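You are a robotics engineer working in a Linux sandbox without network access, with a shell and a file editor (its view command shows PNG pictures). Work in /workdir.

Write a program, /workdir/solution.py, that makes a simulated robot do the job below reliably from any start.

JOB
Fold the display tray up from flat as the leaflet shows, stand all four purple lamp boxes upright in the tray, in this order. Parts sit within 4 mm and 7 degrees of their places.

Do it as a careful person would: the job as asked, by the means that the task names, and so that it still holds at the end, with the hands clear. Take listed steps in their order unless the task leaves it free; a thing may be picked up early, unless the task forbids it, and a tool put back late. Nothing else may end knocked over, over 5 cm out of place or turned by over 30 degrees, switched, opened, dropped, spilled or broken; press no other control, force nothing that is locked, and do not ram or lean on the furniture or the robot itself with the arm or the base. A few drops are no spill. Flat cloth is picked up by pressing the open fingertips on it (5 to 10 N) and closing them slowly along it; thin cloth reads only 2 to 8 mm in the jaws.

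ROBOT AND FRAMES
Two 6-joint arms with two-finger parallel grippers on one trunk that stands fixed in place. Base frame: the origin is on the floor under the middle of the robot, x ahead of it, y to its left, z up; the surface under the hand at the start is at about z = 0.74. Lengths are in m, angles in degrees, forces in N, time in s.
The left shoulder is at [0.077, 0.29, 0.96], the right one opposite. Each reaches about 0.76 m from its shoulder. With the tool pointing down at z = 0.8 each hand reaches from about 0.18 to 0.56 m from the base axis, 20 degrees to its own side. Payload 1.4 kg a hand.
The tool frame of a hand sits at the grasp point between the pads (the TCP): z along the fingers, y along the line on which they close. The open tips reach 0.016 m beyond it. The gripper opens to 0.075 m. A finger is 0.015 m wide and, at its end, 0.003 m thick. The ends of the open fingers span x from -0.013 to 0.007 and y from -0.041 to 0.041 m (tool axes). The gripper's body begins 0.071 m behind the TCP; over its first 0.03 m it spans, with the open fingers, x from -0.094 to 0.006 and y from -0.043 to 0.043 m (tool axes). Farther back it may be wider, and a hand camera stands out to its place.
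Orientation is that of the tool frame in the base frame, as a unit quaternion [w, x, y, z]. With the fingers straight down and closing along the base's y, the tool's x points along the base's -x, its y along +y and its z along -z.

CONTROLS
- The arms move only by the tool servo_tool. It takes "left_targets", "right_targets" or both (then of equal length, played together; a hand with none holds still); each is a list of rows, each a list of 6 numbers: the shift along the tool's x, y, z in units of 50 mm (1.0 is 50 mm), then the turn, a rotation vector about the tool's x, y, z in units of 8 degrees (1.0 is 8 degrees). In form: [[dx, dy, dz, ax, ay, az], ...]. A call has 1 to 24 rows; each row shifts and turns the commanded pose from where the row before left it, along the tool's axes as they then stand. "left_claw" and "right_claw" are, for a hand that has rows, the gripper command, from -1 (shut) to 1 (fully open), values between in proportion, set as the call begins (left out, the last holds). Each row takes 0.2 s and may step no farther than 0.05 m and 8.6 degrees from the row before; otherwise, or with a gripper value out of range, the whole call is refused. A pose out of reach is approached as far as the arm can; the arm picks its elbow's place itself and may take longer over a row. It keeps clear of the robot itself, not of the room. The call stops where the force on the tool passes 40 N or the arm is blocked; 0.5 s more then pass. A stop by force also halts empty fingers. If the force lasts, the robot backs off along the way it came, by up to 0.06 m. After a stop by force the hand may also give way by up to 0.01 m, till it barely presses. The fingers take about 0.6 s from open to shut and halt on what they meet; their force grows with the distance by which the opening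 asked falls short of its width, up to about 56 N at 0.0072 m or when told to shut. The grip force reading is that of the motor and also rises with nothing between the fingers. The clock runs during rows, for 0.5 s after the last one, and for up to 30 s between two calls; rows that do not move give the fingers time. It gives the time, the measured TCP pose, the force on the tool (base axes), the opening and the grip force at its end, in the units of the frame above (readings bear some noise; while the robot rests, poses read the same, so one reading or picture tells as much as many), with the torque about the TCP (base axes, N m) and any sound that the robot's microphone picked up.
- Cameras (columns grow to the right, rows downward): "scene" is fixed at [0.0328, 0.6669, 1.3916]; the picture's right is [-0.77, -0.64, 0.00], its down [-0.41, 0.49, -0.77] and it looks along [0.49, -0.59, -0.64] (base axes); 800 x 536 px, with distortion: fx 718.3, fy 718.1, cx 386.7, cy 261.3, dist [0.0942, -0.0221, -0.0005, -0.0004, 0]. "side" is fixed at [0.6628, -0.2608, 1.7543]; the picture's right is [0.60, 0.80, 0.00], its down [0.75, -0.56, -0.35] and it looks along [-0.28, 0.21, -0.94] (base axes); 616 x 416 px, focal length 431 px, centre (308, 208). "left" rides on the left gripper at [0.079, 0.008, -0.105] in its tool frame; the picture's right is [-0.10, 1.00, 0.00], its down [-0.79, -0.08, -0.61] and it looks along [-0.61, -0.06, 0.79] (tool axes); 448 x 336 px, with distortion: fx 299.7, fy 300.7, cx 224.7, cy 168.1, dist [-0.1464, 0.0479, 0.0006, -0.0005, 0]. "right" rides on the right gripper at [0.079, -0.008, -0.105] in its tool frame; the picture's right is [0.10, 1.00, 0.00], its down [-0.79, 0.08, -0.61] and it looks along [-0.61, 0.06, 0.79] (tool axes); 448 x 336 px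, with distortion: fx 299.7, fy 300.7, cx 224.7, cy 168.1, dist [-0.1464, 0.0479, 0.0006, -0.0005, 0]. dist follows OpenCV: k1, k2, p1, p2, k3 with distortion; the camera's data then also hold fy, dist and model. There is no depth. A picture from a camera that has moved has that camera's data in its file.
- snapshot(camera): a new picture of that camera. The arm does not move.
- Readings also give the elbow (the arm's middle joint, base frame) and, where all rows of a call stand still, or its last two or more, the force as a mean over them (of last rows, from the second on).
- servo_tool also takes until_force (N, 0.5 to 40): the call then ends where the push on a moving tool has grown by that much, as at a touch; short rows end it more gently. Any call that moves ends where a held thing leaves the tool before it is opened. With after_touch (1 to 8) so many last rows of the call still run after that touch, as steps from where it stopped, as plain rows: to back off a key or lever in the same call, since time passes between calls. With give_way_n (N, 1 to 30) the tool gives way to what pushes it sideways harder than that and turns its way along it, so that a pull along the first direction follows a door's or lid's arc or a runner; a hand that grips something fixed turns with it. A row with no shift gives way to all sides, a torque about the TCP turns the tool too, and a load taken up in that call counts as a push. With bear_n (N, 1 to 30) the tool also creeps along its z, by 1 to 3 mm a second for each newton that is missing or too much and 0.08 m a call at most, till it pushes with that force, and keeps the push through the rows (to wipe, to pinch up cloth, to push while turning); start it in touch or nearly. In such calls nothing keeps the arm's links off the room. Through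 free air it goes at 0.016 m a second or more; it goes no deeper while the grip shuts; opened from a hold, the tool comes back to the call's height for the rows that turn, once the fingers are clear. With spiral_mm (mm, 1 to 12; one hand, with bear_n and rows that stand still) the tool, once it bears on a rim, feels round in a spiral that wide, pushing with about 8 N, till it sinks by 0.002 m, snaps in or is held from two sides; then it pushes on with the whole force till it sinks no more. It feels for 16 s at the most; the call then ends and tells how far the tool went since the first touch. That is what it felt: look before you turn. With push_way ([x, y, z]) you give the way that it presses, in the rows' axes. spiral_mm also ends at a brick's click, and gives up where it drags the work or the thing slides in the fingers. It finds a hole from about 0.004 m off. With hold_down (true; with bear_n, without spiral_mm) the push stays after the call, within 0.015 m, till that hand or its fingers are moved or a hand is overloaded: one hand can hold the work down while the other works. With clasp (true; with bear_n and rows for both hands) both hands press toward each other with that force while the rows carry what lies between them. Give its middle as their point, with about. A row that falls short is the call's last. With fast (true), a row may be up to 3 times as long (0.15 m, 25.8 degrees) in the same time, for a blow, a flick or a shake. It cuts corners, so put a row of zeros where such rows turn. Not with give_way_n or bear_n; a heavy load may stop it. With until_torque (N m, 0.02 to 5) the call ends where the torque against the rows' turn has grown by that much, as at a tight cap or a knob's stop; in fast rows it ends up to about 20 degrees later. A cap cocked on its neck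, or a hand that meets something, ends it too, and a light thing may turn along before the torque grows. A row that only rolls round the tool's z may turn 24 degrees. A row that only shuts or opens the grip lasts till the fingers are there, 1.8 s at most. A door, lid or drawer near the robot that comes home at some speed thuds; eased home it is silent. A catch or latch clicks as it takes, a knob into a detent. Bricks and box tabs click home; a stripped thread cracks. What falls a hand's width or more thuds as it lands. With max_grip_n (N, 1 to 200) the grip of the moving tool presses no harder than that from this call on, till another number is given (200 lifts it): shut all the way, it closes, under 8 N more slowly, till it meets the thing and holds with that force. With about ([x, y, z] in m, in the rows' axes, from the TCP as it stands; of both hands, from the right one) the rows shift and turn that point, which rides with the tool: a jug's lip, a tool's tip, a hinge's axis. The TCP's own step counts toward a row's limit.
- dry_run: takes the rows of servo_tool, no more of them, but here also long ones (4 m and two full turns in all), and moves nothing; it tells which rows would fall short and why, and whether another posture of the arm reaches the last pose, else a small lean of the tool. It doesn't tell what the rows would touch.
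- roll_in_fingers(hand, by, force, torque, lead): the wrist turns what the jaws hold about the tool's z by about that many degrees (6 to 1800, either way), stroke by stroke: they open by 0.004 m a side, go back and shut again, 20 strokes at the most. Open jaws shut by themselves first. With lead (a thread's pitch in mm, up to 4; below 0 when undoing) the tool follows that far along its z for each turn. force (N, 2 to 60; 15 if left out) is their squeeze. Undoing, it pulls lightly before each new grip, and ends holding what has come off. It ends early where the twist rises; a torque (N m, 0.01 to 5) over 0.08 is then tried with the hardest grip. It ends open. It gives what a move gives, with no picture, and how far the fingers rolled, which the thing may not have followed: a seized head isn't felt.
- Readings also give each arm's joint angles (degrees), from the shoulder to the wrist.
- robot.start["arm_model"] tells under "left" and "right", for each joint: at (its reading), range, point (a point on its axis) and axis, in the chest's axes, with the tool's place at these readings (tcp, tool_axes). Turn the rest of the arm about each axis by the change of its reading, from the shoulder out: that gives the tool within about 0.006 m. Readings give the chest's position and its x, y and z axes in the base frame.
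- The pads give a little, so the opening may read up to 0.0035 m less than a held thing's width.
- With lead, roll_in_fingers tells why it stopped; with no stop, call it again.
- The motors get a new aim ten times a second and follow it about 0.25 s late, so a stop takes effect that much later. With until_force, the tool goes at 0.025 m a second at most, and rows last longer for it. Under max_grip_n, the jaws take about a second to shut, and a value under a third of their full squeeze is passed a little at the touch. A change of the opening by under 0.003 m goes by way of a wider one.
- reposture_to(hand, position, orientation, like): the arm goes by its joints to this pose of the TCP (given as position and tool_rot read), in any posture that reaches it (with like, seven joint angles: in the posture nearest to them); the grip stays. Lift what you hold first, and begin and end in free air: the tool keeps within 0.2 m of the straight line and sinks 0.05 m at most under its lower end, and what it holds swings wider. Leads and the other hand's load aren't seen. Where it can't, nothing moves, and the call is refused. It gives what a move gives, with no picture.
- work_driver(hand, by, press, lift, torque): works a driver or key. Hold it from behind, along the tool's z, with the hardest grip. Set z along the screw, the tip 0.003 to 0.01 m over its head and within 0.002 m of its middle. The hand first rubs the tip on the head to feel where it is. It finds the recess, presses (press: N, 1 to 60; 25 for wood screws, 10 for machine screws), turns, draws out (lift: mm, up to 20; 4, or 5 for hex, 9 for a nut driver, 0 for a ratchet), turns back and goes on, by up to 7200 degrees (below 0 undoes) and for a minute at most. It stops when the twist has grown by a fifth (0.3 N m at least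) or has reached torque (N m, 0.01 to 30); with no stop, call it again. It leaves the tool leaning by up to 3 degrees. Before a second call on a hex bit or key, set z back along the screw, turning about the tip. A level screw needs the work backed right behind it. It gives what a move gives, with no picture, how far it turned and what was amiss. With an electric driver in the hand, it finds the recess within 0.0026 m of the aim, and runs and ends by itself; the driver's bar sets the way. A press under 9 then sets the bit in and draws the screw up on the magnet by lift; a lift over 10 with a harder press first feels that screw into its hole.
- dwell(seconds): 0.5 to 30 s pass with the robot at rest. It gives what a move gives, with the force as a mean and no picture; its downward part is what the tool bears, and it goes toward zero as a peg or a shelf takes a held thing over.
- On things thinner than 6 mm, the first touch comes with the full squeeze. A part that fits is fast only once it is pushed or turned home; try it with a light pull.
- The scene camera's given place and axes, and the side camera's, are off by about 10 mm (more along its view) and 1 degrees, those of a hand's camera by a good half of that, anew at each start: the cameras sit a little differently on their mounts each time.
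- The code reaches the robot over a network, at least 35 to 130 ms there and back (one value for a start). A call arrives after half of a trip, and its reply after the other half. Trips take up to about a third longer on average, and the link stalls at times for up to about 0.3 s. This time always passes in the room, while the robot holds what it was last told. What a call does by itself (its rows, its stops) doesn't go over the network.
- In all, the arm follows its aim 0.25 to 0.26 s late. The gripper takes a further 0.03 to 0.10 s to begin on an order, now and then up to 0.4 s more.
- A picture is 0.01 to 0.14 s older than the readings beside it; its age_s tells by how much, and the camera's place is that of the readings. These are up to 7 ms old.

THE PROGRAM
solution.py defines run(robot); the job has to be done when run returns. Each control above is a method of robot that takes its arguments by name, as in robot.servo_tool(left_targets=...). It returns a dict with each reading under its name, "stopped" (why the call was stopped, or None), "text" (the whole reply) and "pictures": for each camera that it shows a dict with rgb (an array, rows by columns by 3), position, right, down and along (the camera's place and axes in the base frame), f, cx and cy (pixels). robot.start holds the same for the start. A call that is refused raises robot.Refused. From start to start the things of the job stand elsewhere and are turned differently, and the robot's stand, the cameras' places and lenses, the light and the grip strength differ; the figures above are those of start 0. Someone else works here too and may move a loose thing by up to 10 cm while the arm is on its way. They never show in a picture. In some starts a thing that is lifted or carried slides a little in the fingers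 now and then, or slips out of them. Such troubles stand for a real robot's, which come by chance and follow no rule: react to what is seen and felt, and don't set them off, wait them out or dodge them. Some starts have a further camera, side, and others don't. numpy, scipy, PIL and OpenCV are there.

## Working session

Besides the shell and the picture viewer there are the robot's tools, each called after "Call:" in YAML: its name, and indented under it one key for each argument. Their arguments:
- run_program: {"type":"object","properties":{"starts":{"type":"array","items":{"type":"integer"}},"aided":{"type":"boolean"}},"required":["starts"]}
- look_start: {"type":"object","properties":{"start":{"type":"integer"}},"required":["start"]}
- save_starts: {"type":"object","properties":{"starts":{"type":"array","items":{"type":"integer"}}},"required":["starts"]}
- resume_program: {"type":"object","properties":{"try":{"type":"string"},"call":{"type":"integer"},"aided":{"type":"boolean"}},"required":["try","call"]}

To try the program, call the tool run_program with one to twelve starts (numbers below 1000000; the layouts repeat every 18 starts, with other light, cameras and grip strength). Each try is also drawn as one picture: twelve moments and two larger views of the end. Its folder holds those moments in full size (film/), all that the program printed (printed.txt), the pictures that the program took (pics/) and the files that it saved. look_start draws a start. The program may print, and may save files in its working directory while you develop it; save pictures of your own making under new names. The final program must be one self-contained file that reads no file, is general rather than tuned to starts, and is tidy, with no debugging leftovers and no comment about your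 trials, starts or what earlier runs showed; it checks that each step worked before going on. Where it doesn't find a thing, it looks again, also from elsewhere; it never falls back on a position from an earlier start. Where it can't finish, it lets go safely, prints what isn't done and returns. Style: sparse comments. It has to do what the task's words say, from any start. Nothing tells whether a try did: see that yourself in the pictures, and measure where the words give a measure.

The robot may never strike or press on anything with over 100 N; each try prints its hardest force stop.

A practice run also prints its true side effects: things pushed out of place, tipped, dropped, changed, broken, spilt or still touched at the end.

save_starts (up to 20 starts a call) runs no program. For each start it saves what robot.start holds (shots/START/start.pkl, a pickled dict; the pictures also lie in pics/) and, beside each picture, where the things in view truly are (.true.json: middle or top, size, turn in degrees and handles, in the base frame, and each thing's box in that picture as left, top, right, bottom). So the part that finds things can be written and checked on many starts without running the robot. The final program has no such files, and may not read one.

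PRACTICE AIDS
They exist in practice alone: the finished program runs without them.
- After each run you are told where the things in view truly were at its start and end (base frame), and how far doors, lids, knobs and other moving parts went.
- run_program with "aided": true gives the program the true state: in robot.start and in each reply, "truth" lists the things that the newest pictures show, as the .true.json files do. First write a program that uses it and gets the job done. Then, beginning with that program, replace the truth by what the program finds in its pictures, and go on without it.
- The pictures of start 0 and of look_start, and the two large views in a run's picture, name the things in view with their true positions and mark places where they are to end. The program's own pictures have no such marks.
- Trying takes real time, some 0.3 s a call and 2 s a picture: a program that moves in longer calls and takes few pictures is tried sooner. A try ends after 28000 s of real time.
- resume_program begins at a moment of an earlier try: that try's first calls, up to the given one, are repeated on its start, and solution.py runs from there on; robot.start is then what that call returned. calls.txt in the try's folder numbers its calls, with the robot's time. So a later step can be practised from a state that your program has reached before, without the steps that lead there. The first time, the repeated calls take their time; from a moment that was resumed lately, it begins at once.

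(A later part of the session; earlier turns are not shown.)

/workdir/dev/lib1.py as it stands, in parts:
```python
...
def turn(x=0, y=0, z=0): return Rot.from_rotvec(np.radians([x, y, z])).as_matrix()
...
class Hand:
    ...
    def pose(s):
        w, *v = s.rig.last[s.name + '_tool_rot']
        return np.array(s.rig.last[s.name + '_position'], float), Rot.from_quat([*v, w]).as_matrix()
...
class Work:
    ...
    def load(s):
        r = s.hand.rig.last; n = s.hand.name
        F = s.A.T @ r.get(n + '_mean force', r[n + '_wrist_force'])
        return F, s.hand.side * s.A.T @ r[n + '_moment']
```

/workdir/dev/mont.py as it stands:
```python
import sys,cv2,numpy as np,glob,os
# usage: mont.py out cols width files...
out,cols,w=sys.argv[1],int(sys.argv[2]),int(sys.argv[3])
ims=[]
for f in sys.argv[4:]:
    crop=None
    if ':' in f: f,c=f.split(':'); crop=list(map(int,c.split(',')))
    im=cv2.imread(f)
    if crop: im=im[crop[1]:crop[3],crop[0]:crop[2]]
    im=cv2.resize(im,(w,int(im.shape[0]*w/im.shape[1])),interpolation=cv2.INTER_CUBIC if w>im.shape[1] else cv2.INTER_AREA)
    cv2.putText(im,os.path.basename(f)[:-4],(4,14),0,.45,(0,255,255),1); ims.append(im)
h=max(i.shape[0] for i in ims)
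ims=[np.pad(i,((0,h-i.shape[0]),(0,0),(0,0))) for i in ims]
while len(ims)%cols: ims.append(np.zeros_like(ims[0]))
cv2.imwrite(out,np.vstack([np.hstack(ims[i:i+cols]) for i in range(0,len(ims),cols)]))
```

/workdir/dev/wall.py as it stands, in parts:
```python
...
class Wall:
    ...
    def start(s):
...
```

View /workdir/tmp/a.png

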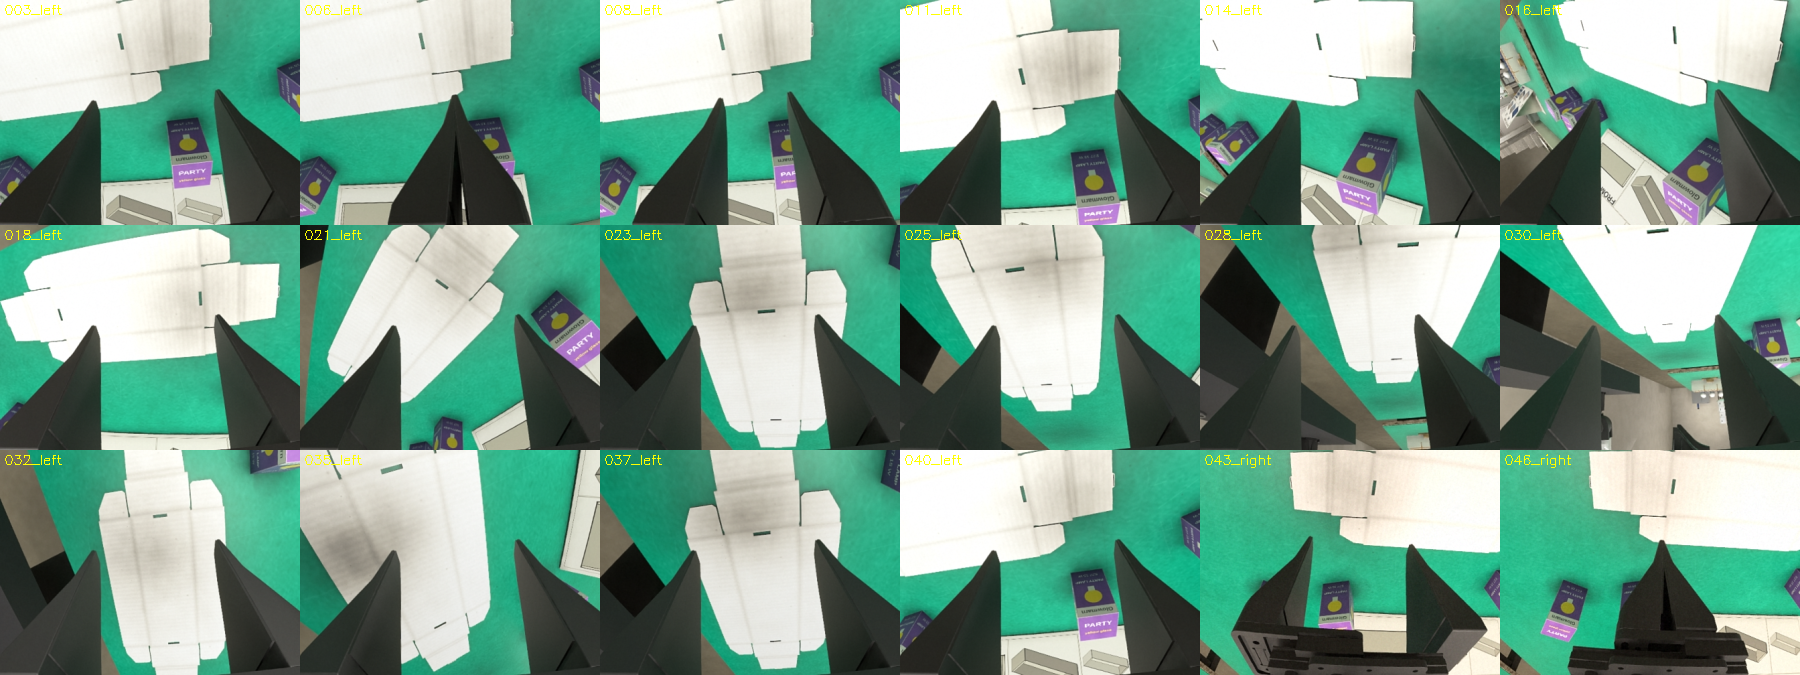

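```bash
cd /workdir; cat > dev/a4.py <<'E'
import pickle,glob,numpy as np
from scipy.spatial.transform import Rotation as Rot
np.set_printoptions(precision=3,suppress=True,linewidth=200)
for d in sorted(glob.glob('shots/*'),key=lambda s:int(s[6:])):
    s=pickle.load(open(d+'/start.pkl','rb')); o=d[6:]
    for h in ('left','right'):
        p=s['pictures'][h]; w,*v=s[h+'_tool_rot']; R=Rot.from_quat([*v,w]).as_matrix()
        o+=' | %s al%s r%s f%.0f %s k%.2f'%((R.T@(p['position']-np.array(s[h+'_position']))*1000).round().astype(int),(R.T@p['along']).round(2),(R.T@p['right']).round(1)[:2],p['f'],p['rgb'].shape[1],p.get('dist',[0])[0])
    print(o, [ (k,v['rgb'].shape[1]) for k,v in s['pictures'].items() if k in('scene','side')], np.round(s['chest position'],2))
E
python3 dev/a4.py; python3 dev/mont.py tmp/a.png 9 200 $(for i in 0 1 2 3 4 5 7 8 9 10 11 12 13 14 15 16 17; do echo shots/$i/pics/000_left.png shots/$i/pics/000_right.png; done)
```

```text
0 | [  79    8 -105] al[-0.61 -0.06  0.79] r[-0.1  1. ] f300 448 k-0.15 | [  80   -8 -105] al[-0.61  0.06  0.79] r[0.1 1. ] f300 448 k-0.15 [('scene', 800), ('side', 616)] [-0.    0.    0.96]
1 | [  80    9 -105] al[-0.61 -0.06  0.79] r[-0.1  1. ] f300 448 k-0.15 | [  79   -8 -105] al[-0.61  0.06  0.79] r[0.1 1. ] f300 448 k-0.15 [('scene', 800), ('side', 616)] [0.   0.   0.96]
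2 | [  80    8 -105] al[-0.61 -0.06  0.79] r[-0.1  1. ] f300 448 k-0.15 | [  79   -7 -105] al[-0.61  0.06  0.79] r[0.1 1. ] f300 448 k-0.15 [('scene', 800), ('side', 616)] [-0.   -0.    0.96]
3 | [  79    7 -105] al[-0.61 -0.06  0.79] r[-0.1  1. ] f300 448 k-0.15 | [  79   -7 -105] al[-0.61  0.06  0.79] r[0.1 1. ] f300 448 k-0.15 [('scene', 800), ('side', 616)] [ 0.   -0.    0.96]
4 | [  78    8 -106] al[-0.61 -0.06  0.79] r[-0.1  1. ] f300 448 k-0.15 | [  79   -8 -105] al[-0.61  0.06  0.79] r[0.1 1. ] f300 448 k-0.15 [('scene', 800), ('side', 616)] [ 0.   -0.    0.96]
5 | [  78    8 -106] al[-0.61 -0.06  0.79] r[-0.1  1. ] f300 448 k-0.15 | [  79   -8 -105] al[-0.61  0.06  0.79] r[0.1 1. ] f300 448 k-0.15 [('scene', 800), ('side', 616)] [-0.   -0.    0.96]
7 | [  80    7 -106] al[-0.61 -0.06  0.79] r[-0.1  1. ] f300 448 k-0.15 | [  79   -8 -105] al[-0.61  0.06  0.79] r[0.1 1. ] f300 448 k-0.15 [('scene', 800), ('side', 616)] [-0.   -0.    0.96]
8 | [  79    8 -105] al[-0.61 -0.06  0.79] r[-0.1  1. ] f300 448 k-0.15 | [  79   -8 -105] al[-0.61  0.06  0.79] r[0.1 1. ] f300 448 k-0.15 [('scene', 800), ('side', 616)] [-0.   -0.    0.96]
9 | [  78    8 -106] al[-0.61 -0.06  0.79] r[-0.1  1. ] f300 448 k-0.15 | [  79   -8 -105] al[-0.61  0.06  0.79] r[0.1 1. ] f300 448 k-0.15 [('scene', 800), ('side', 616)] [-0.    0.    0.96]
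10 | [  79    7 -105] al[-0.61 -0.06  0.79] r[-0.1  1. ] f300 448 k-0.15 | [  79   -7 -105] al[-0.61  0.06  0.79] r[0.1 1. ] f300 448 k-0.15 [('scene', 800), ('side', 616)] [-0.   -0.    0.96]
11 | [  80    8 -105] al[-0.61 -0.06  0.79] r[-0.1  1. ] f300 448 k-0.15 | [  79   -8 -105] al[-0.61  0.06  0.79] r[0.1 1. ] f300 448 k-0.15 [('scene', 800), ('side', 616)] [ 0.   -0.    0.96]
12 | [  79    7 -105] al[-0.61 -0.06  0.79] r[-0.1  1. ] f300 448 k-0.15 | [  80   -8 -105] al[-0.61  0.06  0.79] r[0.1 1. ] f300 448 k-0.15 [('scene', 800), ('side', 616)] [0.   0.   0.96]
13 | [  80    8 -106] al[-0.61 -0.06  0.79] r[-0.1  1. ] f300 448 k-0.15 | [  79   -8 -105] al[-0.61  0.06  0.79] r[0.1 1. ] f300 448 k-0.15 [('scene', 800), ('side', 616)] [-0.    0.    0.96]
14 | [  78    8 -105] al[-0.61 -0.06  0.79] r[-0.1  1. ] f300 448 k-0.15 | [  80   -8 -105] al[-0.61  0.06  0.79] r[0.1 1. ] f300 448 k-0.15 [('scene', 800), ('side', 616)] [0.   0.   0.96]
15 | [  78    8 -105] al[-0.61 -0.06  0.79] r[-0.1  1. ] f300 448 k-0.15 | [  79   -8 -105] al[-0.61  0.06  0.79] r[0.1 1. ] f300 448 k-0.15 [('scene', 800), ('side', 616)] [ 0.   -0.    0.96]
16 | [  79    7 -106] al[-0.61 -0.06  0.79] r[-0.1  1. ] f300 448 k-0.15 | [  80   -7 -105] al[-0.61  0.06  0.79] r[0.1 1. ] f300 448 k-0.15 [('scene', 800), ('side', 616)] [-0.    0.    0.96]
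17 | [  80    8 -105] al[-0.61 -0.06  0.79] r[-0.1  1. ] f300 448 k-0.15 | [  79   -7 -105] al[-0.61  0.06  0.79] r[0.1 1. ] f300 448 k-0.15 [('scene', 800), ('side', 616)] [-0.   -0.    0.96]
```

View /workdir/tmp/a.png

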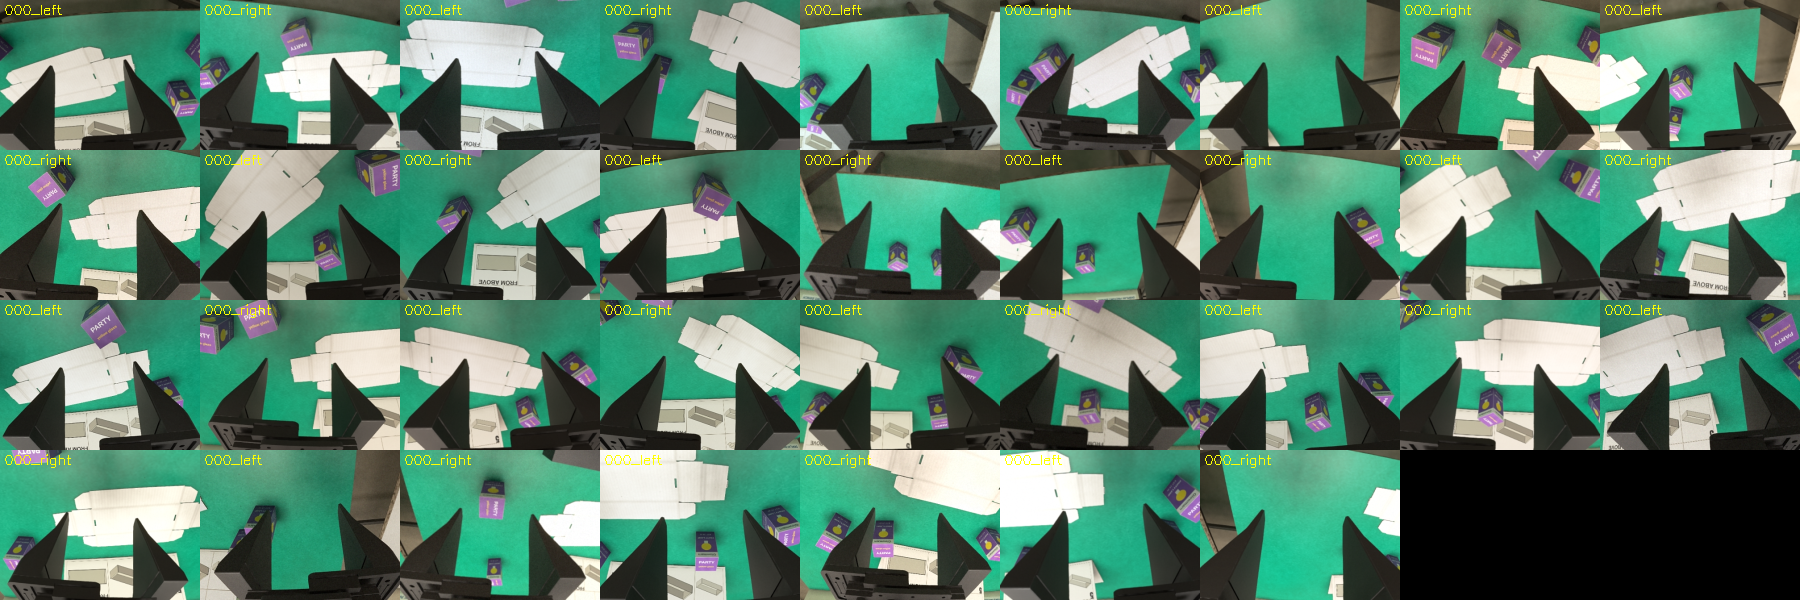

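```bash
cd /workdir/dev; cat > vis.py <<'E'
class View:
    """An undistorted picture with its camera's pose."""
    def __init__(s, pic):
        rgb = np.asarray(pic['rgb']); h, w = rgb.shape[:2]; pad = 20
        K = np.array([[pic['f'], 0, pic['cx']], [0, pic.get('fy', pic['f']), pic['cy']], [0, 0, 1]], float)
        s.K = K + [[0, 0, pad], [0, 0, pad], [0, 0, 0]]
        mx, my = cv2.initUndistortRectifyMap(K, np.array(pic.get('dist', np.zeros(5)), float), None, s.K, (w + 2 * pad, h + 2 * pad), cv2.CV_32FC1)
        s.valid = (mx > .5) & (mx < w - 1.5) & (my > .5) & (my < h - 1.5)
        s.rgb = cv2.remap(rgb, mx, my, cv2.INTER_LINEAR).astype(np.float32) * s.valid[..., None]
        s.p = np.array(pic['position'], float)
        s.R = Rot.from_matrix(np.array([pic['right'], pic['down'], pic['along']], float).T).as_matrix()
        r, g, b = cv2.GaussianBlur(s.rgb, (0, 0), .7).transpose(2, 0, 1)
        s.red, s.tint = r, g - r
        s.green = (g - r) / (g + r + 12)
    def project(s, X, pose=None):
        p, R = pose or (s.p, s.R); c = (X - p) @ R
        return (c[..., :2] / np.maximum(c[..., 2:], .02)) * s.K[[0, 1], [0, 1]] + s.K[:2, 2]
    def rays(s, uv):
        d = (np.asarray(uv, float) - s.K[:2, 2]) / s.K[[0, 1], [0, 1]]
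        return np.concatenate([d, np.ones_like(d[..., :1])], -1) @ s.R.T
    def onto(s, uv, z):
        d = s.rays(uv); return s.p + d * ((z - s.p[2]) / np.minimum(d[..., 2:], -1e-3))
    def sample(s, image, uv):
        return cv2.remap(image, uv[..., 0].astype(np.float32), uv[..., 1].astype(np.float32), cv2.INTER_LINEAR)
E
cat > b1.py <<'E'
exec(open('lib1.py').read()); exec(open('vis.py').read())
import pickle
from scipy.optimize import least_squares
D=pickle.load(open('../runs/036_start16/data.pkl','rb'))
ims=[]
for i in (3,8):
    v=View(D['shots'][i]['pic']); t=D['truth']['']; A=turn(z=t['yaw']+90)
    Y,X=np.meshgrid(np.arange(.07,.27,.00025),np.arange(-.11,.11,.00025))
    P3=np.stack([X,Y,X*0+.002],-1)@A.T+[*t['centre'][:2],.741]
    im=v.sample(v.rgb,v.project(P3)).astype(np.uint8)[...,::-1].copy()
    for k in range(0,880,40): im[k,::4]=(0,0,255)
    for k in range(0,800,40): im[::4,k]=(0,0,255)
    ims.append(im)
cv2.imwrite('../tmp/a.png',np.hstack(ims))
E
python3 b1.py
```

```text
(no output)
```

View /workdir/tmp/a.png

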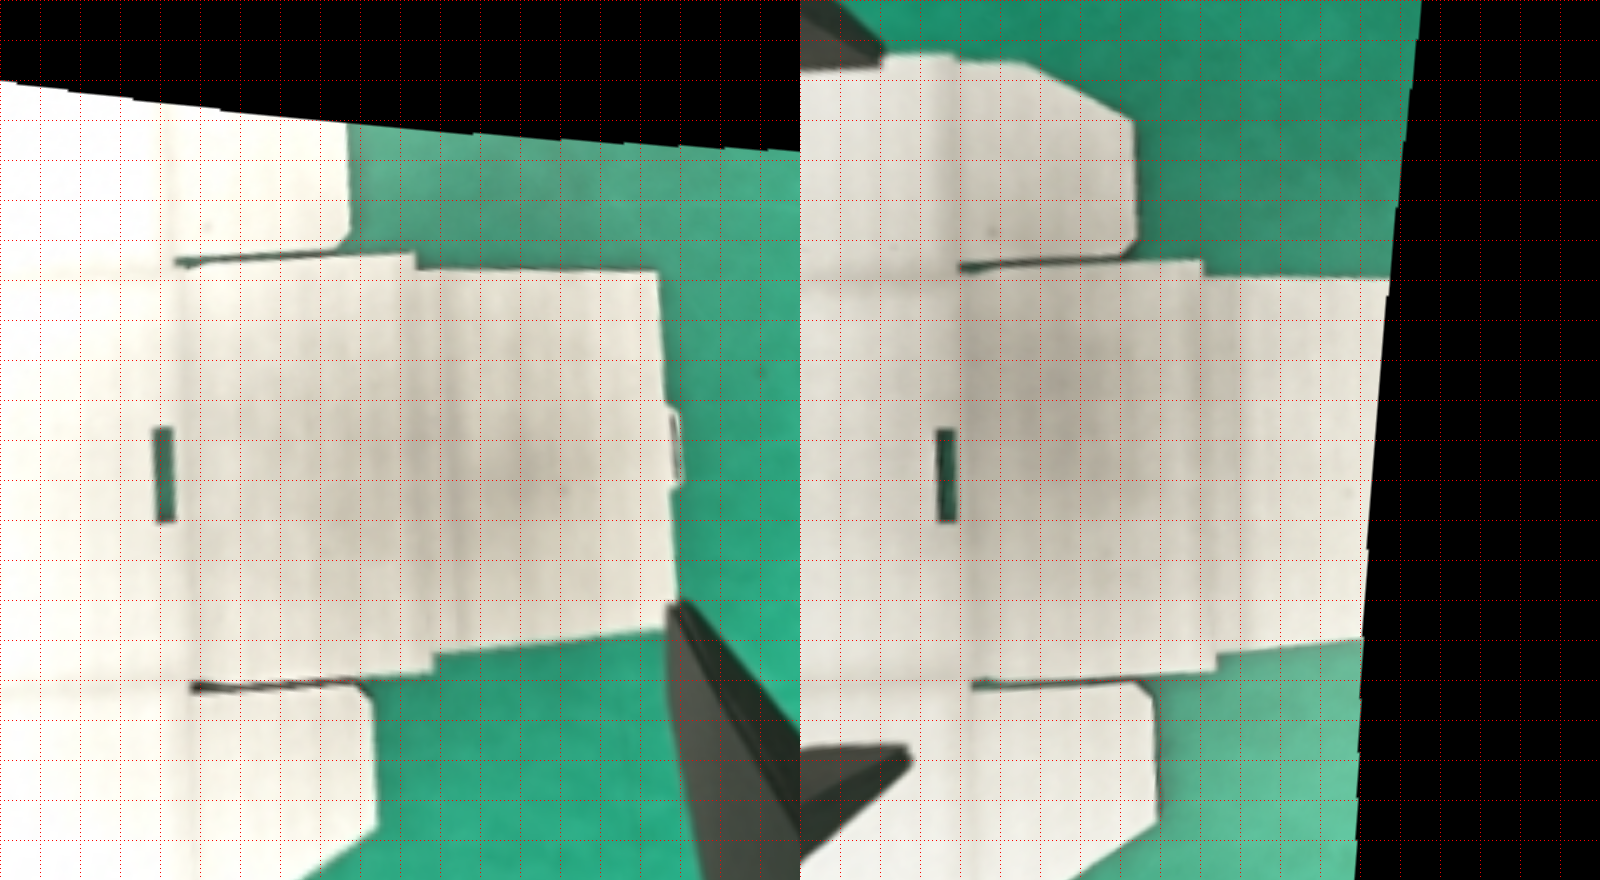

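```bash
cd /workdir/dev; cat > model.py <<'E'
CREASE, END, CARD = .0466, .1257, .003
SHAPE = dict(wall=.0968, ear=.1634, earx=.0953, ch1=.1385, ch2=.082, outer=.0483, oy=.1795, top=.0445, inner=.042, iy=.238, slot=.119)
def panels(q=SHAPE):
    """Each panel: its parent, a point and the axis of its crease, and its outline on the flat blank."""
    def band(x0, y0, x1, y1): return [(x0, y0), (x1, y1), (-x1, y1), (-x0, y0)]
    out = {'floor': (None, None, None, band(CREASE, -END, CREASE, END))}
    for k in (1, -1):
        out['wall', k] = 'floor', (k * CREASE, 0), (0, -k), np.array([(CREASE, -.1224), (q['wall'], -.1224), (q['wall'], .1224), (CREASE, .1224)]) * (k, 1)
        for j in (1, -1):
            out['ear', k, j] = ('wall', k), (0, j * .1224), (j, 0), np.array([(.0495, .1224), (q['earx'], .1224), (q['earx'], q['ch1']), (q['ch2'], q['ear']), (.0535, q['ear']), (.0495, .1595)]) * (k, j)
    for j in (1, -1):
        out['outer', j] = 'floor', (0, j * END), (j, 0), band(q['outer'], j * END, q['outer'], j * q['oy'])
        out['top', j] = ('outer', j), (0, j * .1788), (j, 0), band(q['top'], j * .1788, q['top'], j * .1857)
        out['inner', j] = ('top', j), (0, j * .1857), (j, 0), band(q['top'], j * .1857, q['inner'], j * q['iy'])
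    return {n: (a, b, c, np.array([(x, y, z) for z in (0, CARD) for x, y in d])) for n, (a, b, c, d) in out.items()}
PANELS = panels()
def corners(folds, table=PANELS):
    """The corners of all panels in the tray's frame, as one array."""
    frames, out = {}, []
    for name, (parent, point, axis, shape) in table.items():
        R, t = frames.get(parent, (np.eye(3), np.zeros(3)))
        if folds.get(name):
            H = cv2.Rodrigues(np.radians(folds[name]) * np.array([*axis, 0.]))[0]; c = np.array([*point, CARD / 2])
            R, t = R @ H, t + R @ (c - H @ c)
        frames[name] = R, t; out.append(shape @ R.T + t)
    return np.vstack(out)
SPANS = np.cumsum([0] + [len(p[3]) for p in PANELS.values()])
def hulls(uv):
    return [a + cv2.convexHull(uv[a:b].astype(np.float32), returnPoints=False)[:, 0] for a, b in zip(SPANS, SPANS[1:])]
def outline(uv, rings, gap=5):
    """Points on the silhouette as (corner, corner, share), with their outward normals."""
    I, J, T, N, own = [], [], [], [], []
    for n, ring in enumerate(rings):
        for i, j in zip(ring, np.roll(ring, -1)):
            d = uv[j] - uv[i]; length = np.hypot(*d)
            if not 7 < length < 3000: continue
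            t = np.arange(3.5, length - 3, gap) / length
            I += [i] * len(t); J += [j] * len(t); T += list(t); N += [(d[1] / length, -d[0] / length)] * len(t); own += [n] * len(t)
    I, J, T, N, own = map(np.array, (I, J, T, N, own))
    at = uv[I] + T[:, None] * (uv[J] - uv[I]); free = np.ones(len(T), bool)
    for n, ring in enumerate(rings):
        d = np.roll(uv[ring], -1, 0) - uv[ring]; m = d[:, ::-1] * (1, -1) / (np.hypot(*d.T)[:, None] + 1e-9)
        for out in (0, 4):
            free &= (own == n) | (((at + out * N) @ m.T - (uv[ring] * m).sum(1)).max(1) > 1)
    return I[free], J[free], T[free, None], N[free]
def edges(view, at, normal, reach):
    """Where, along each normal, something bright gives way to the table."""
    steps = np.arange(-reach - 4, reach + 4.5, .5); side = normal[:, ::-1] * (1, -1)
    line = at[:, None] + steps[:, None] * normal[:, None]
    def along(image): return sum(view.sample(image, line + d * side[:, None]) for d in (-1.5, 0, 1.5)) / 3
    tint, red, green, ok = along(view.tint), along(view.red), along(view.green), along(view.valid.astype(np.float32)) > .99
    rise = tint[:, 10:-6] - tint[:, 6:-10]
    good = (green[:, 14:-2] > .2) & (green[:, 2:-14] < .2) & (np.maximum(red[:, :-16], red[:, 4:-12]) > red[:, 14:-2] + 35) & ok[:, :-16] & ok[:, 16:]
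    score = np.where(good, rise, 0) * (1 - .5 * np.abs(steps[8:-8]) / reach)
    best = np.clip(score.argmax(1), 1, rise.shape[1] - 2); n = np.arange(len(at))
    a, b, c = (rise[n, best + d] for d in (-1, 0, 1))
    found = (score[n, best] > 12) & (b >= a) & (b >= c)
    return found, steps[8:-8][best] + .25 * (a - c) / np.minimum(a - 2 * b + c, -1e-6)
def fit(view, picture_of, spread, reaches=(24, 14, 8, 5, 3, 3), rings_of=hulls):
    """Adjusts parameters (0 with the given spread beforehand) till the outline lies on the edges in the picture."""
    x = np.zeros(len(spread)); h, w = view.valid.shape
    for reach in reaches:
        uv = picture_of(x); I, J, T, N = outline(uv, rings_of(uv))
        at = uv[I] + T * (uv[J] - uv[I]); keep = (at > 0).all(1) & (at < (w, h)).all(1)
        if keep.sum() < 12: return x, 0, np.diag(np.square(spread))
        found, shift = edges(view, at[keep], N[keep], reach)
        I, J, T, N, at = (a[keep][found] for a in (I, J, T, N, at)); goal = (at * N).sum(1) + shift[found]
        def miss(x):
            uv = picture_of(x); return ((uv[I] + T * (uv[J] - uv[I])) * N).sum(1) - goal
        r = miss(x); D = np.array([(miss(x + d) - r) * 100 for d in np.diag(spread) / 100]).T.reshape(len(r), len(x)); dx = np.zeros(len(x))
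        for _ in range(6):
            wt = 1 / (1 + ((r + D @ dx) / (reach / 5)) ** 2) / max(1, reach / 4) ** 2 / 2
            H = D.T * wt @ D + np.eye(len(x)); dx = -np.linalg.solve(H, D.T * wt @ r + x / spread)
        x = x + dx * spread
    view.debug = at + N * shift[found][:, None], r + D @ dx
    return x, int((np.abs(r + D @ dx) < 1.5).sum()), np.linalg.inv(H) * np.outer(spread, spread)
E
cat > b2.py <<'E'
exec(open('lib1.py').read()); exec(open('vis.py').read()); exec(open('model.py').read())
import pickle,time
res={}; ims=[]; S=[]
for st in (14,16,17):
    D=pickle.load(open('../runs/036_start%d/data.pkl'%st,'rb')); t=D['truth']['']; A=turn(z=t['yaw']+90); o=np.array([*t['centre'][:2],.74])
    for i,s in enumerate(D['shots']):
        v=View(s['pic']); C=corners({})@A.T+o
        def pose(x): return v.p+x[:3], turn(*x[3:6])@v.R
        t0=time.time(); x,n,cov=fit(v,lambda x:v.project(C,pose(x)),np.array([.02]*3+[4]*3),(40,30,20,14,8,5,3,3))
        res[st,i]=(pose(x),cov,n)
        if st==16 and i<16:
            print(i,n,(x[:3]*1000).round(1),x[3:].round(1),'sd',(np.sqrt(np.diag(cov))*([1000]*3+[1]*3)).round(1),'rms %.2f'%np.sqrt(np.mean(np.minimum(v.debug[1]**2,2))),'%.2fs'%(time.time()-t0))
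            im=v.rgb.astype(np.uint8)[...,::-1].copy(); uv=v.project(C,pose(x))
            for r in hulls(uv): cv2.polylines(im,[(uv[r]*16).astype(np.int32)],True,(255,0,0),1,cv2.LINE_AA,4)
            for p,e in zip(*v.debug): cv2.circle(im,tuple(p.round().astype(int)),1,(0,0,255) if abs(e)<1.5 else (0,255,255),-1)
            ims.append(im)
        if n>40:
            keys=list(SHAPE); p0=pose(x)
            def pic(y):
                q={k:SHAPE[k]+d for k,d in zip(keys,y[6:])}
                return v.project(corners({},panels(q))@A.T+o,(p0[0]+y[:3],turn(*y[3:6])@p0[1]))
            y,n,cov=fit(v,pic,np.array([.02]*3+[4]*3+[.003 if k!='ear' else 1e-5 for k in keys]),(4,3))
            S.append((y[6:],np.diag(cov)[6:]))
pickle.dump(res,open('../tmp/poses.pkl','wb'))
Y=np.array([a for a,b in S]); Wt=1/np.array([b for a,b in S])
print({k:round(SHAPE[k]+m,4) for k,m in zip(keys,(Y*Wt).sum(0)/Wt.sum(0))})
cv2.imwrite('../tmp/a.png',np.vstack([np.hstack([ims[i] for i in r]) for r in ((0,5,6),(8,11,13))]))
E
python3 b2.py
```

```text
0 25 [-3.7  2.4 -2.4] [ 1.6  1.1 -2.5] sd [16.1 12.1 17.9  2.   2.5  1.3] rms 0.12 0.04s
1 21 [-3.6  2.2 -2.4] [ 1.5  1.2 -2.6] sd [16.  11.7 17.8  1.8  2.4  1.1] rms 0.20 0.04s
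2 39 [  4.    4.1 -11.9] [ 1.4  1.3 -2.7] sd [12.1 10.2 10.   1.6  2.3  0.9] rms 0.16 0.04s
3 48 [ 13.9  -6.8 -11.2] [ 3.4  2.9 -1.3] sd [5.1 1.7 3.8 0.4 1.3 0.2] rms 0.26 0.04s
4 30 [-2.7 -5.5 -3.8] [ 0.8  0.  -2.3] sd [12.7  2.   8.   0.7  2.6  0.6] rms 0.32 0.03s
5 29 [ 14.8 -14.1  -5.4] [ 0.2  1.5 -2.8] sd [4.2 2.  9.7 1.  0.9 0.6] rms 0.29 0.04s
6 35 [ 14.7   1.5 -21.1] [ 1.3  2.  -2.5] sd [10.6 10.5  6.4  1.3  2.   0.4] rms 0.47 0.04s
7 52 [  1.5  -9.7 -19.9] [ 2.6  0.2 -2.9] sd [12.5  3.7  3.8  0.8  2.4  0.2] rms 0.24 0.04s
8 32 [ -3.6  -6.5 -14.5] [ 2.1  0.  -2.4] sd [3.7 1.4 2.1 0.3 0.9 0.2] rms 0.38 0.04s
9 40 [ -4.5  -6.7 -18.2] [ 1.1  0.  -2.8] sd [8.  1.2 3.9 0.2 1.9 0.3] rms 0.31 0.04s
10 32 [  2.1  -4.5 -21.6] [ 0.9  0.9 -2.3] sd [9.4 2.  3.8 0.5 2.1 0.3] rms 0.20 0.04s
11 48 [ -1.7 -18.5 -16.2] [ 0.7  0.7 -2.3] sd [3.5 7.5 1.6 0.4 0.8 0.3] rms 0.20 0.04s
12 33 [ -3.5   4.4 -24.2] [ 1.4  0.1 -2. ] sd [8.1 3.  1.7 0.5 1.4 0.2] rms 0.12 0.04s
13 59 [  7.5  -9.5 -22.9] [ 3.5 -0.3 -2.4] sd [7.2 6.6 1.6 0.4 1.4 0.3] rms 0.12 0.04s
14 31 [ -2.7  -4.7 -19.6] [ 1.3  0.4 -2.3] sd [3.4 1.1 1.9 0.3 0.7 0.2] rms 0.25 0.04s
15 13 [-3.1  1.3 -2.2] [ 1.4  1.2 -3.1] sd [15.8 10.9 17.6  1.7  2.3  1. ] rms 0.30 0.04s
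{'wall': np.float64(0.0978), 'ear': np.float64(0.1634), 'earx': np.float64(0.0954), 'ch1': np.float64(0.1384), 'ch2': np.float64(0.0818), 'outer': np.float64(0.048), 'oy': np.float64(0.1795), 'top': np.float64(0.0439), 'inner': np.float64(0.0413), 'iy': np.float64(0.2375), 'slot': np.float64(0.119)}
```

View /workdir/tmp/a.png

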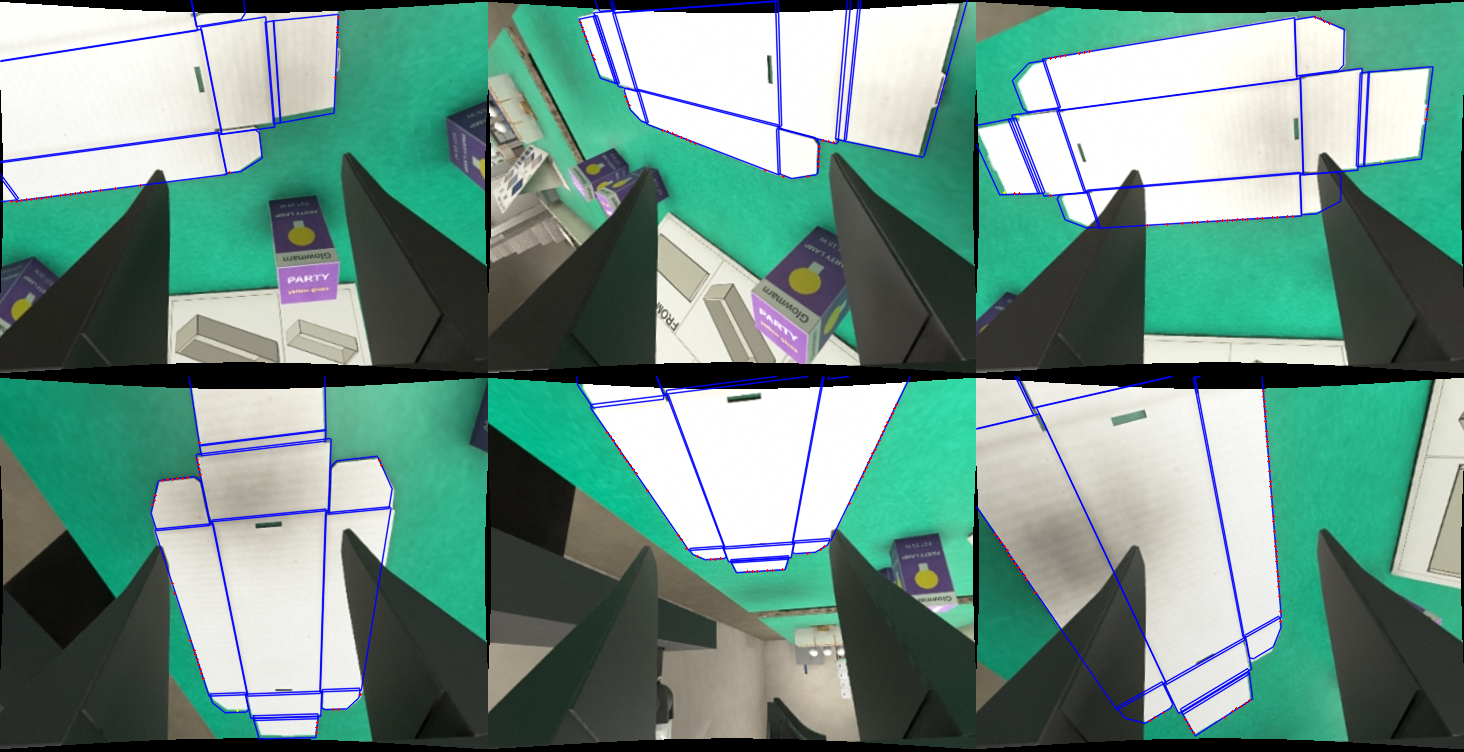

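```bash
cd /workdir/dev; python3 - <<'E'
s=open('model.py').read()
a=s.index("    good = (green"); b=s.index("def fit(")
s=s[:a]+'''    good = (green[:, 14:-2] > .14) & (green[:, 2:-14] < green[:, 14:-2] * .55) & (np.maximum(red[:, :-16], red[:, 4:-12]) > red[:, 14:-2] + 30) & ok[:, :-16] & ok[:, 16:]
    a, b, c = rise[:, :-2], rise[:, 1:-1], rise[:, 2:]
    score = np.where(good[:, 1:-1] & (b >= a) & (b > c) & (b > 12), b, 0) * (1 - .6 * np.abs(steps[9:-9]) / reach)
    best = np.arange(len(at)), score.argmax(1)
    return score[best] > 0, steps[9:-9][best[1]] + (.25 * (a - c) / np.minimum(a - 2 * b + c, -1e-6))[best]
'''+s[b:]
s=s.replace("wall=.0968","wall=.0972").replace("top=.0445, inner=.042, iy=.238","top=.044, inner=.0413, iy=.2375")
open('model.py','w').write(s)
E
python3 b2.py
```

```text
0 74 [22.2 -0.3 -9.7] [ 2.2  4.3 -2.6] sd [ 6.9 10.   6.4  1.6  1.6  0.9] rms 0.46 0.04s
1 77 [ 18.8   2.6 -19. ] [ 1.8  3.  -2.5] sd [ 7.4 10.   8.6  1.6  1.9  0.9] rms 0.23 0.04s
2 82 [22.1 -2.7 -6. ] [ 2.4  4.6 -2.6] sd [ 7.2 10.2  5.1  1.7  1.6  0.9] rms 0.41 0.04s
3 101 [17.9 -6.3 -8. ] [ 3.2  3.9 -1.5] sd [2.8 1.2 2.  0.2 0.7 0.1] rms 0.39 0.04s
4 81 [ 22.1  -5.7 -12.3] [-0.2  3.5 -3. ] sd [3.6 1.4 6.4 0.6 1.2 0.3] rms 0.31 0.04s
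5 97 [ 19.  -11.9 -11.7] [-0.5  1.9 -2.8] sd [1.8 0.6 4.  0.4 0.5 0.2] rms 0.36 0.04s
6 131 [ 25.6  -0.5 -16.5] [ 1.5  3.9 -2.8] sd [2.9 2.5 1.  0.3 0.5 0.1] rms 0.81 0.05s
7 116 [ 21.7  -8.3 -17.5] [ 2.   4.1 -2.8] sd [3.2 1.8 1.2 0.3 0.6 0.1] rms 0.45 0.04s
8 98 [ -0.8  -5.1 -18.7] [ 1.6  0.9 -2.4] sd [1.8 0.8 1.  0.2 0.4 0.1] rms 0.82 0.04s
9 106 [ -1.   -7.2 -19. ] [ 1.3  0.9 -2.8] sd [2.6 0.7 1.5 0.1 0.6 0.1] rms 0.60 0.04s
10 96 [  6.4  -4.9 -18.8] [ 1.3  1.8 -2.5] sd [4.2 1.5 1.6 0.3 0.9 0.2] rms 0.46 0.04s
11 90 [ -1.9 -21.5 -14.5] [ 1.   0.7 -2.3] sd [2.6 4.5 1.  0.3 0.6 0.2] rms 0.31 0.04s
12 97 [ -0.3   3.7 -22.7] [ 1.6  0.5 -2.2] sd [4.7 1.9 1.  0.3 0.8 0.1] rms 0.72 0.04s
13 108 [ 13.3  -5.2 -20.5] [ 3.6  0.9 -2.4] sd [2.9 3.1 0.9 0.3 0.6 0.2] rms 0.39 0.05s
14 105 [ -1.7  -4.6 -21. ] [ 1.2  0.7 -2.4] sd [1.8 0.7 0.8 0.2 0.4 0.1] rms 0.60 0.04s
15 79 [22.  -4.1 -7.2] [ 2.4  4.5 -2.8] sd [ 7.  10.   5.1  1.6  1.6  0.9] rms 0.43 0.04s
{'wall': np.float64(0.0987), 'ear': np.float64(0.1634), 'earx': np.float64(0.096), 'ch1': np.float64(0.138), 'ch2': np.float64(0.0812), 'outer': np.float64(0.0478), 'oy': np.float64(0.1788), 'top': np.float64(0.0436), 'inner': np.float64(0.0408), 'iy': np.float64(0.2355), 'slot': np.float64(0.119)}
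```

```bash
cd /workdir/dev; cat > b3.py <<'E'
exec(open('lib1.py').read()); exec(open('vis.py').read()); exec(open('model.py').read())
import pickle,time
res=pickle.load(open('../tmp/poses.pkl','rb')); V=[]
for st in (14,16,17):
    D=pickle.load(open('../runs/036_start%d/data.pkl'%st,'rb')); t=D['truth']['']; A=turn(z=t['yaw']+90); o=np.array([*t['centre'][:2],.74])
    for i,s in enumerate(D['shots']):
        if res[st,i][2]>70: V.append([View(s['pic']),A,o,res[st,i][0],(st,i)])
keys=[k for k in SHAPE if k not in('slot',)]
for it in range(4):
    HH=np.diag([1e12 if k=='ear' else 1e4 for k in keys]+[1.]); gg=np.zeros(len(keys)+1); rms=[]; bloom=0 if it==0 else bloom
    for e in V:
        v,A,o,p0,_=e
        C=corners({},panels(SHAPE))@A.T+o
        x,n,cov=fit(v,lambda x:v.project(C,(p0[0]+x[:3],turn(*x[3:6])@p0[1])),np.array([.02]*3+[4]*3),(8,5,4)); p0=e[3]=(p0[0]+x[:3],turn(*x[3:6])@p0[1])
        def pic(y):
            q=dict(SHAPE); q.update({k:SHAPE[k]+d for k,d in zip(keys,y[6:])})
            return v.project(corners({},panels(q))@A.T+o,(p0[0]+y[:3],turn(*y[3:6])@p0[1]))
        y=np.zeros(6+len(keys)); uv=pic(y); I,J,T,N=outline(uv,hulls(uv)); at=uv[I]+T*(uv[J]-uv[I]); f,sh=edges(v,at,N,4); I,J,T,N,at,sh=(a[f] for a in (I,J,T,N,at,sh))
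        def m(y):
            uv=pic(y); return ((uv[I]+T*(uv[J]-uv[I])-at)*N).sum(1)
        Dm=np.array([m(d)/d.sum() for d in np.diag([1e-4]*3+[.01]*3+[1e-4]*len(keys))]+[np.ones(len(sh))]).T
        w=1/(1+((sh-bloom)/1.)**2); H=Dm.T*w@Dm+np.diag([1/.02**2]*3+[1/16]*3+[0]*(len(keys)+1)); g=Dm.T*w@sh
        Hi=np.linalg.inv(H[:6,:6]); HH+=H[6:,6:]-H[6:,:6]@Hi@H[:6,6:]; gg+=g[6:]-H[6:,:6]@Hi@g[:6]; rms.append(np.median(np.abs(sh)))
    d=np.linalg.solve(HH,gg); bloom=d[-1]
    for k,x in zip(keys,d): SHAPE[k]=round(float(SHAPE[k]+x),4)
    print(np.mean(rms),bloom,SHAPE)
E
python3 b3.py
```

```text
0.26893489049204317 0.5168115952091515 {'wall': 0.0983, 'ear': 0.1634, 'earx': 0.0958, 'ch1': 0.1378, 'ch2': 0.0811, 'outer': 0.0475, 'oy': 0.1783, 'top': 0.0432, 'inner': 0.0404, 'iy': 0.2356, 'slot': 0.119}
0.13344988009581962 0.44879406836937585 {'wall': 0.0986, 'ear': 0.1634, 'earx': 0.0961, 'ch1': 0.1378, 'ch2': 0.081, 'outer': 0.0475, 'oy': 0.1782, 'top': 0.0432, 'inner': 0.0404, 'iy': 0.2353, 'slot': 0.119}
0.11580885702278465 0.41187330897639396 {'wall': 0.0986, 'ear': 0.1634, 'earx': 0.0961, 'ch1': 0.1378, 'ch2': 0.081, 'outer': 0.0475, 'oy': 0.1781, 'top': 0.0433, 'inner': 0.0404, 'iy': 0.2351, 'slot': 0.119}
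0.10696953306129824 0.40078274413677634 {'wall': 0.0986, 'ear': 0.1634, 'earx': 0.0961, 'ch1': 0.1378, 'ch2': 0.081, 'outer': 0.0475, 'oy': 0.1781, 'top': 0.0433, 'inner': 0.0404, 'iy': 0.2351, 'slot': 0.119}
```

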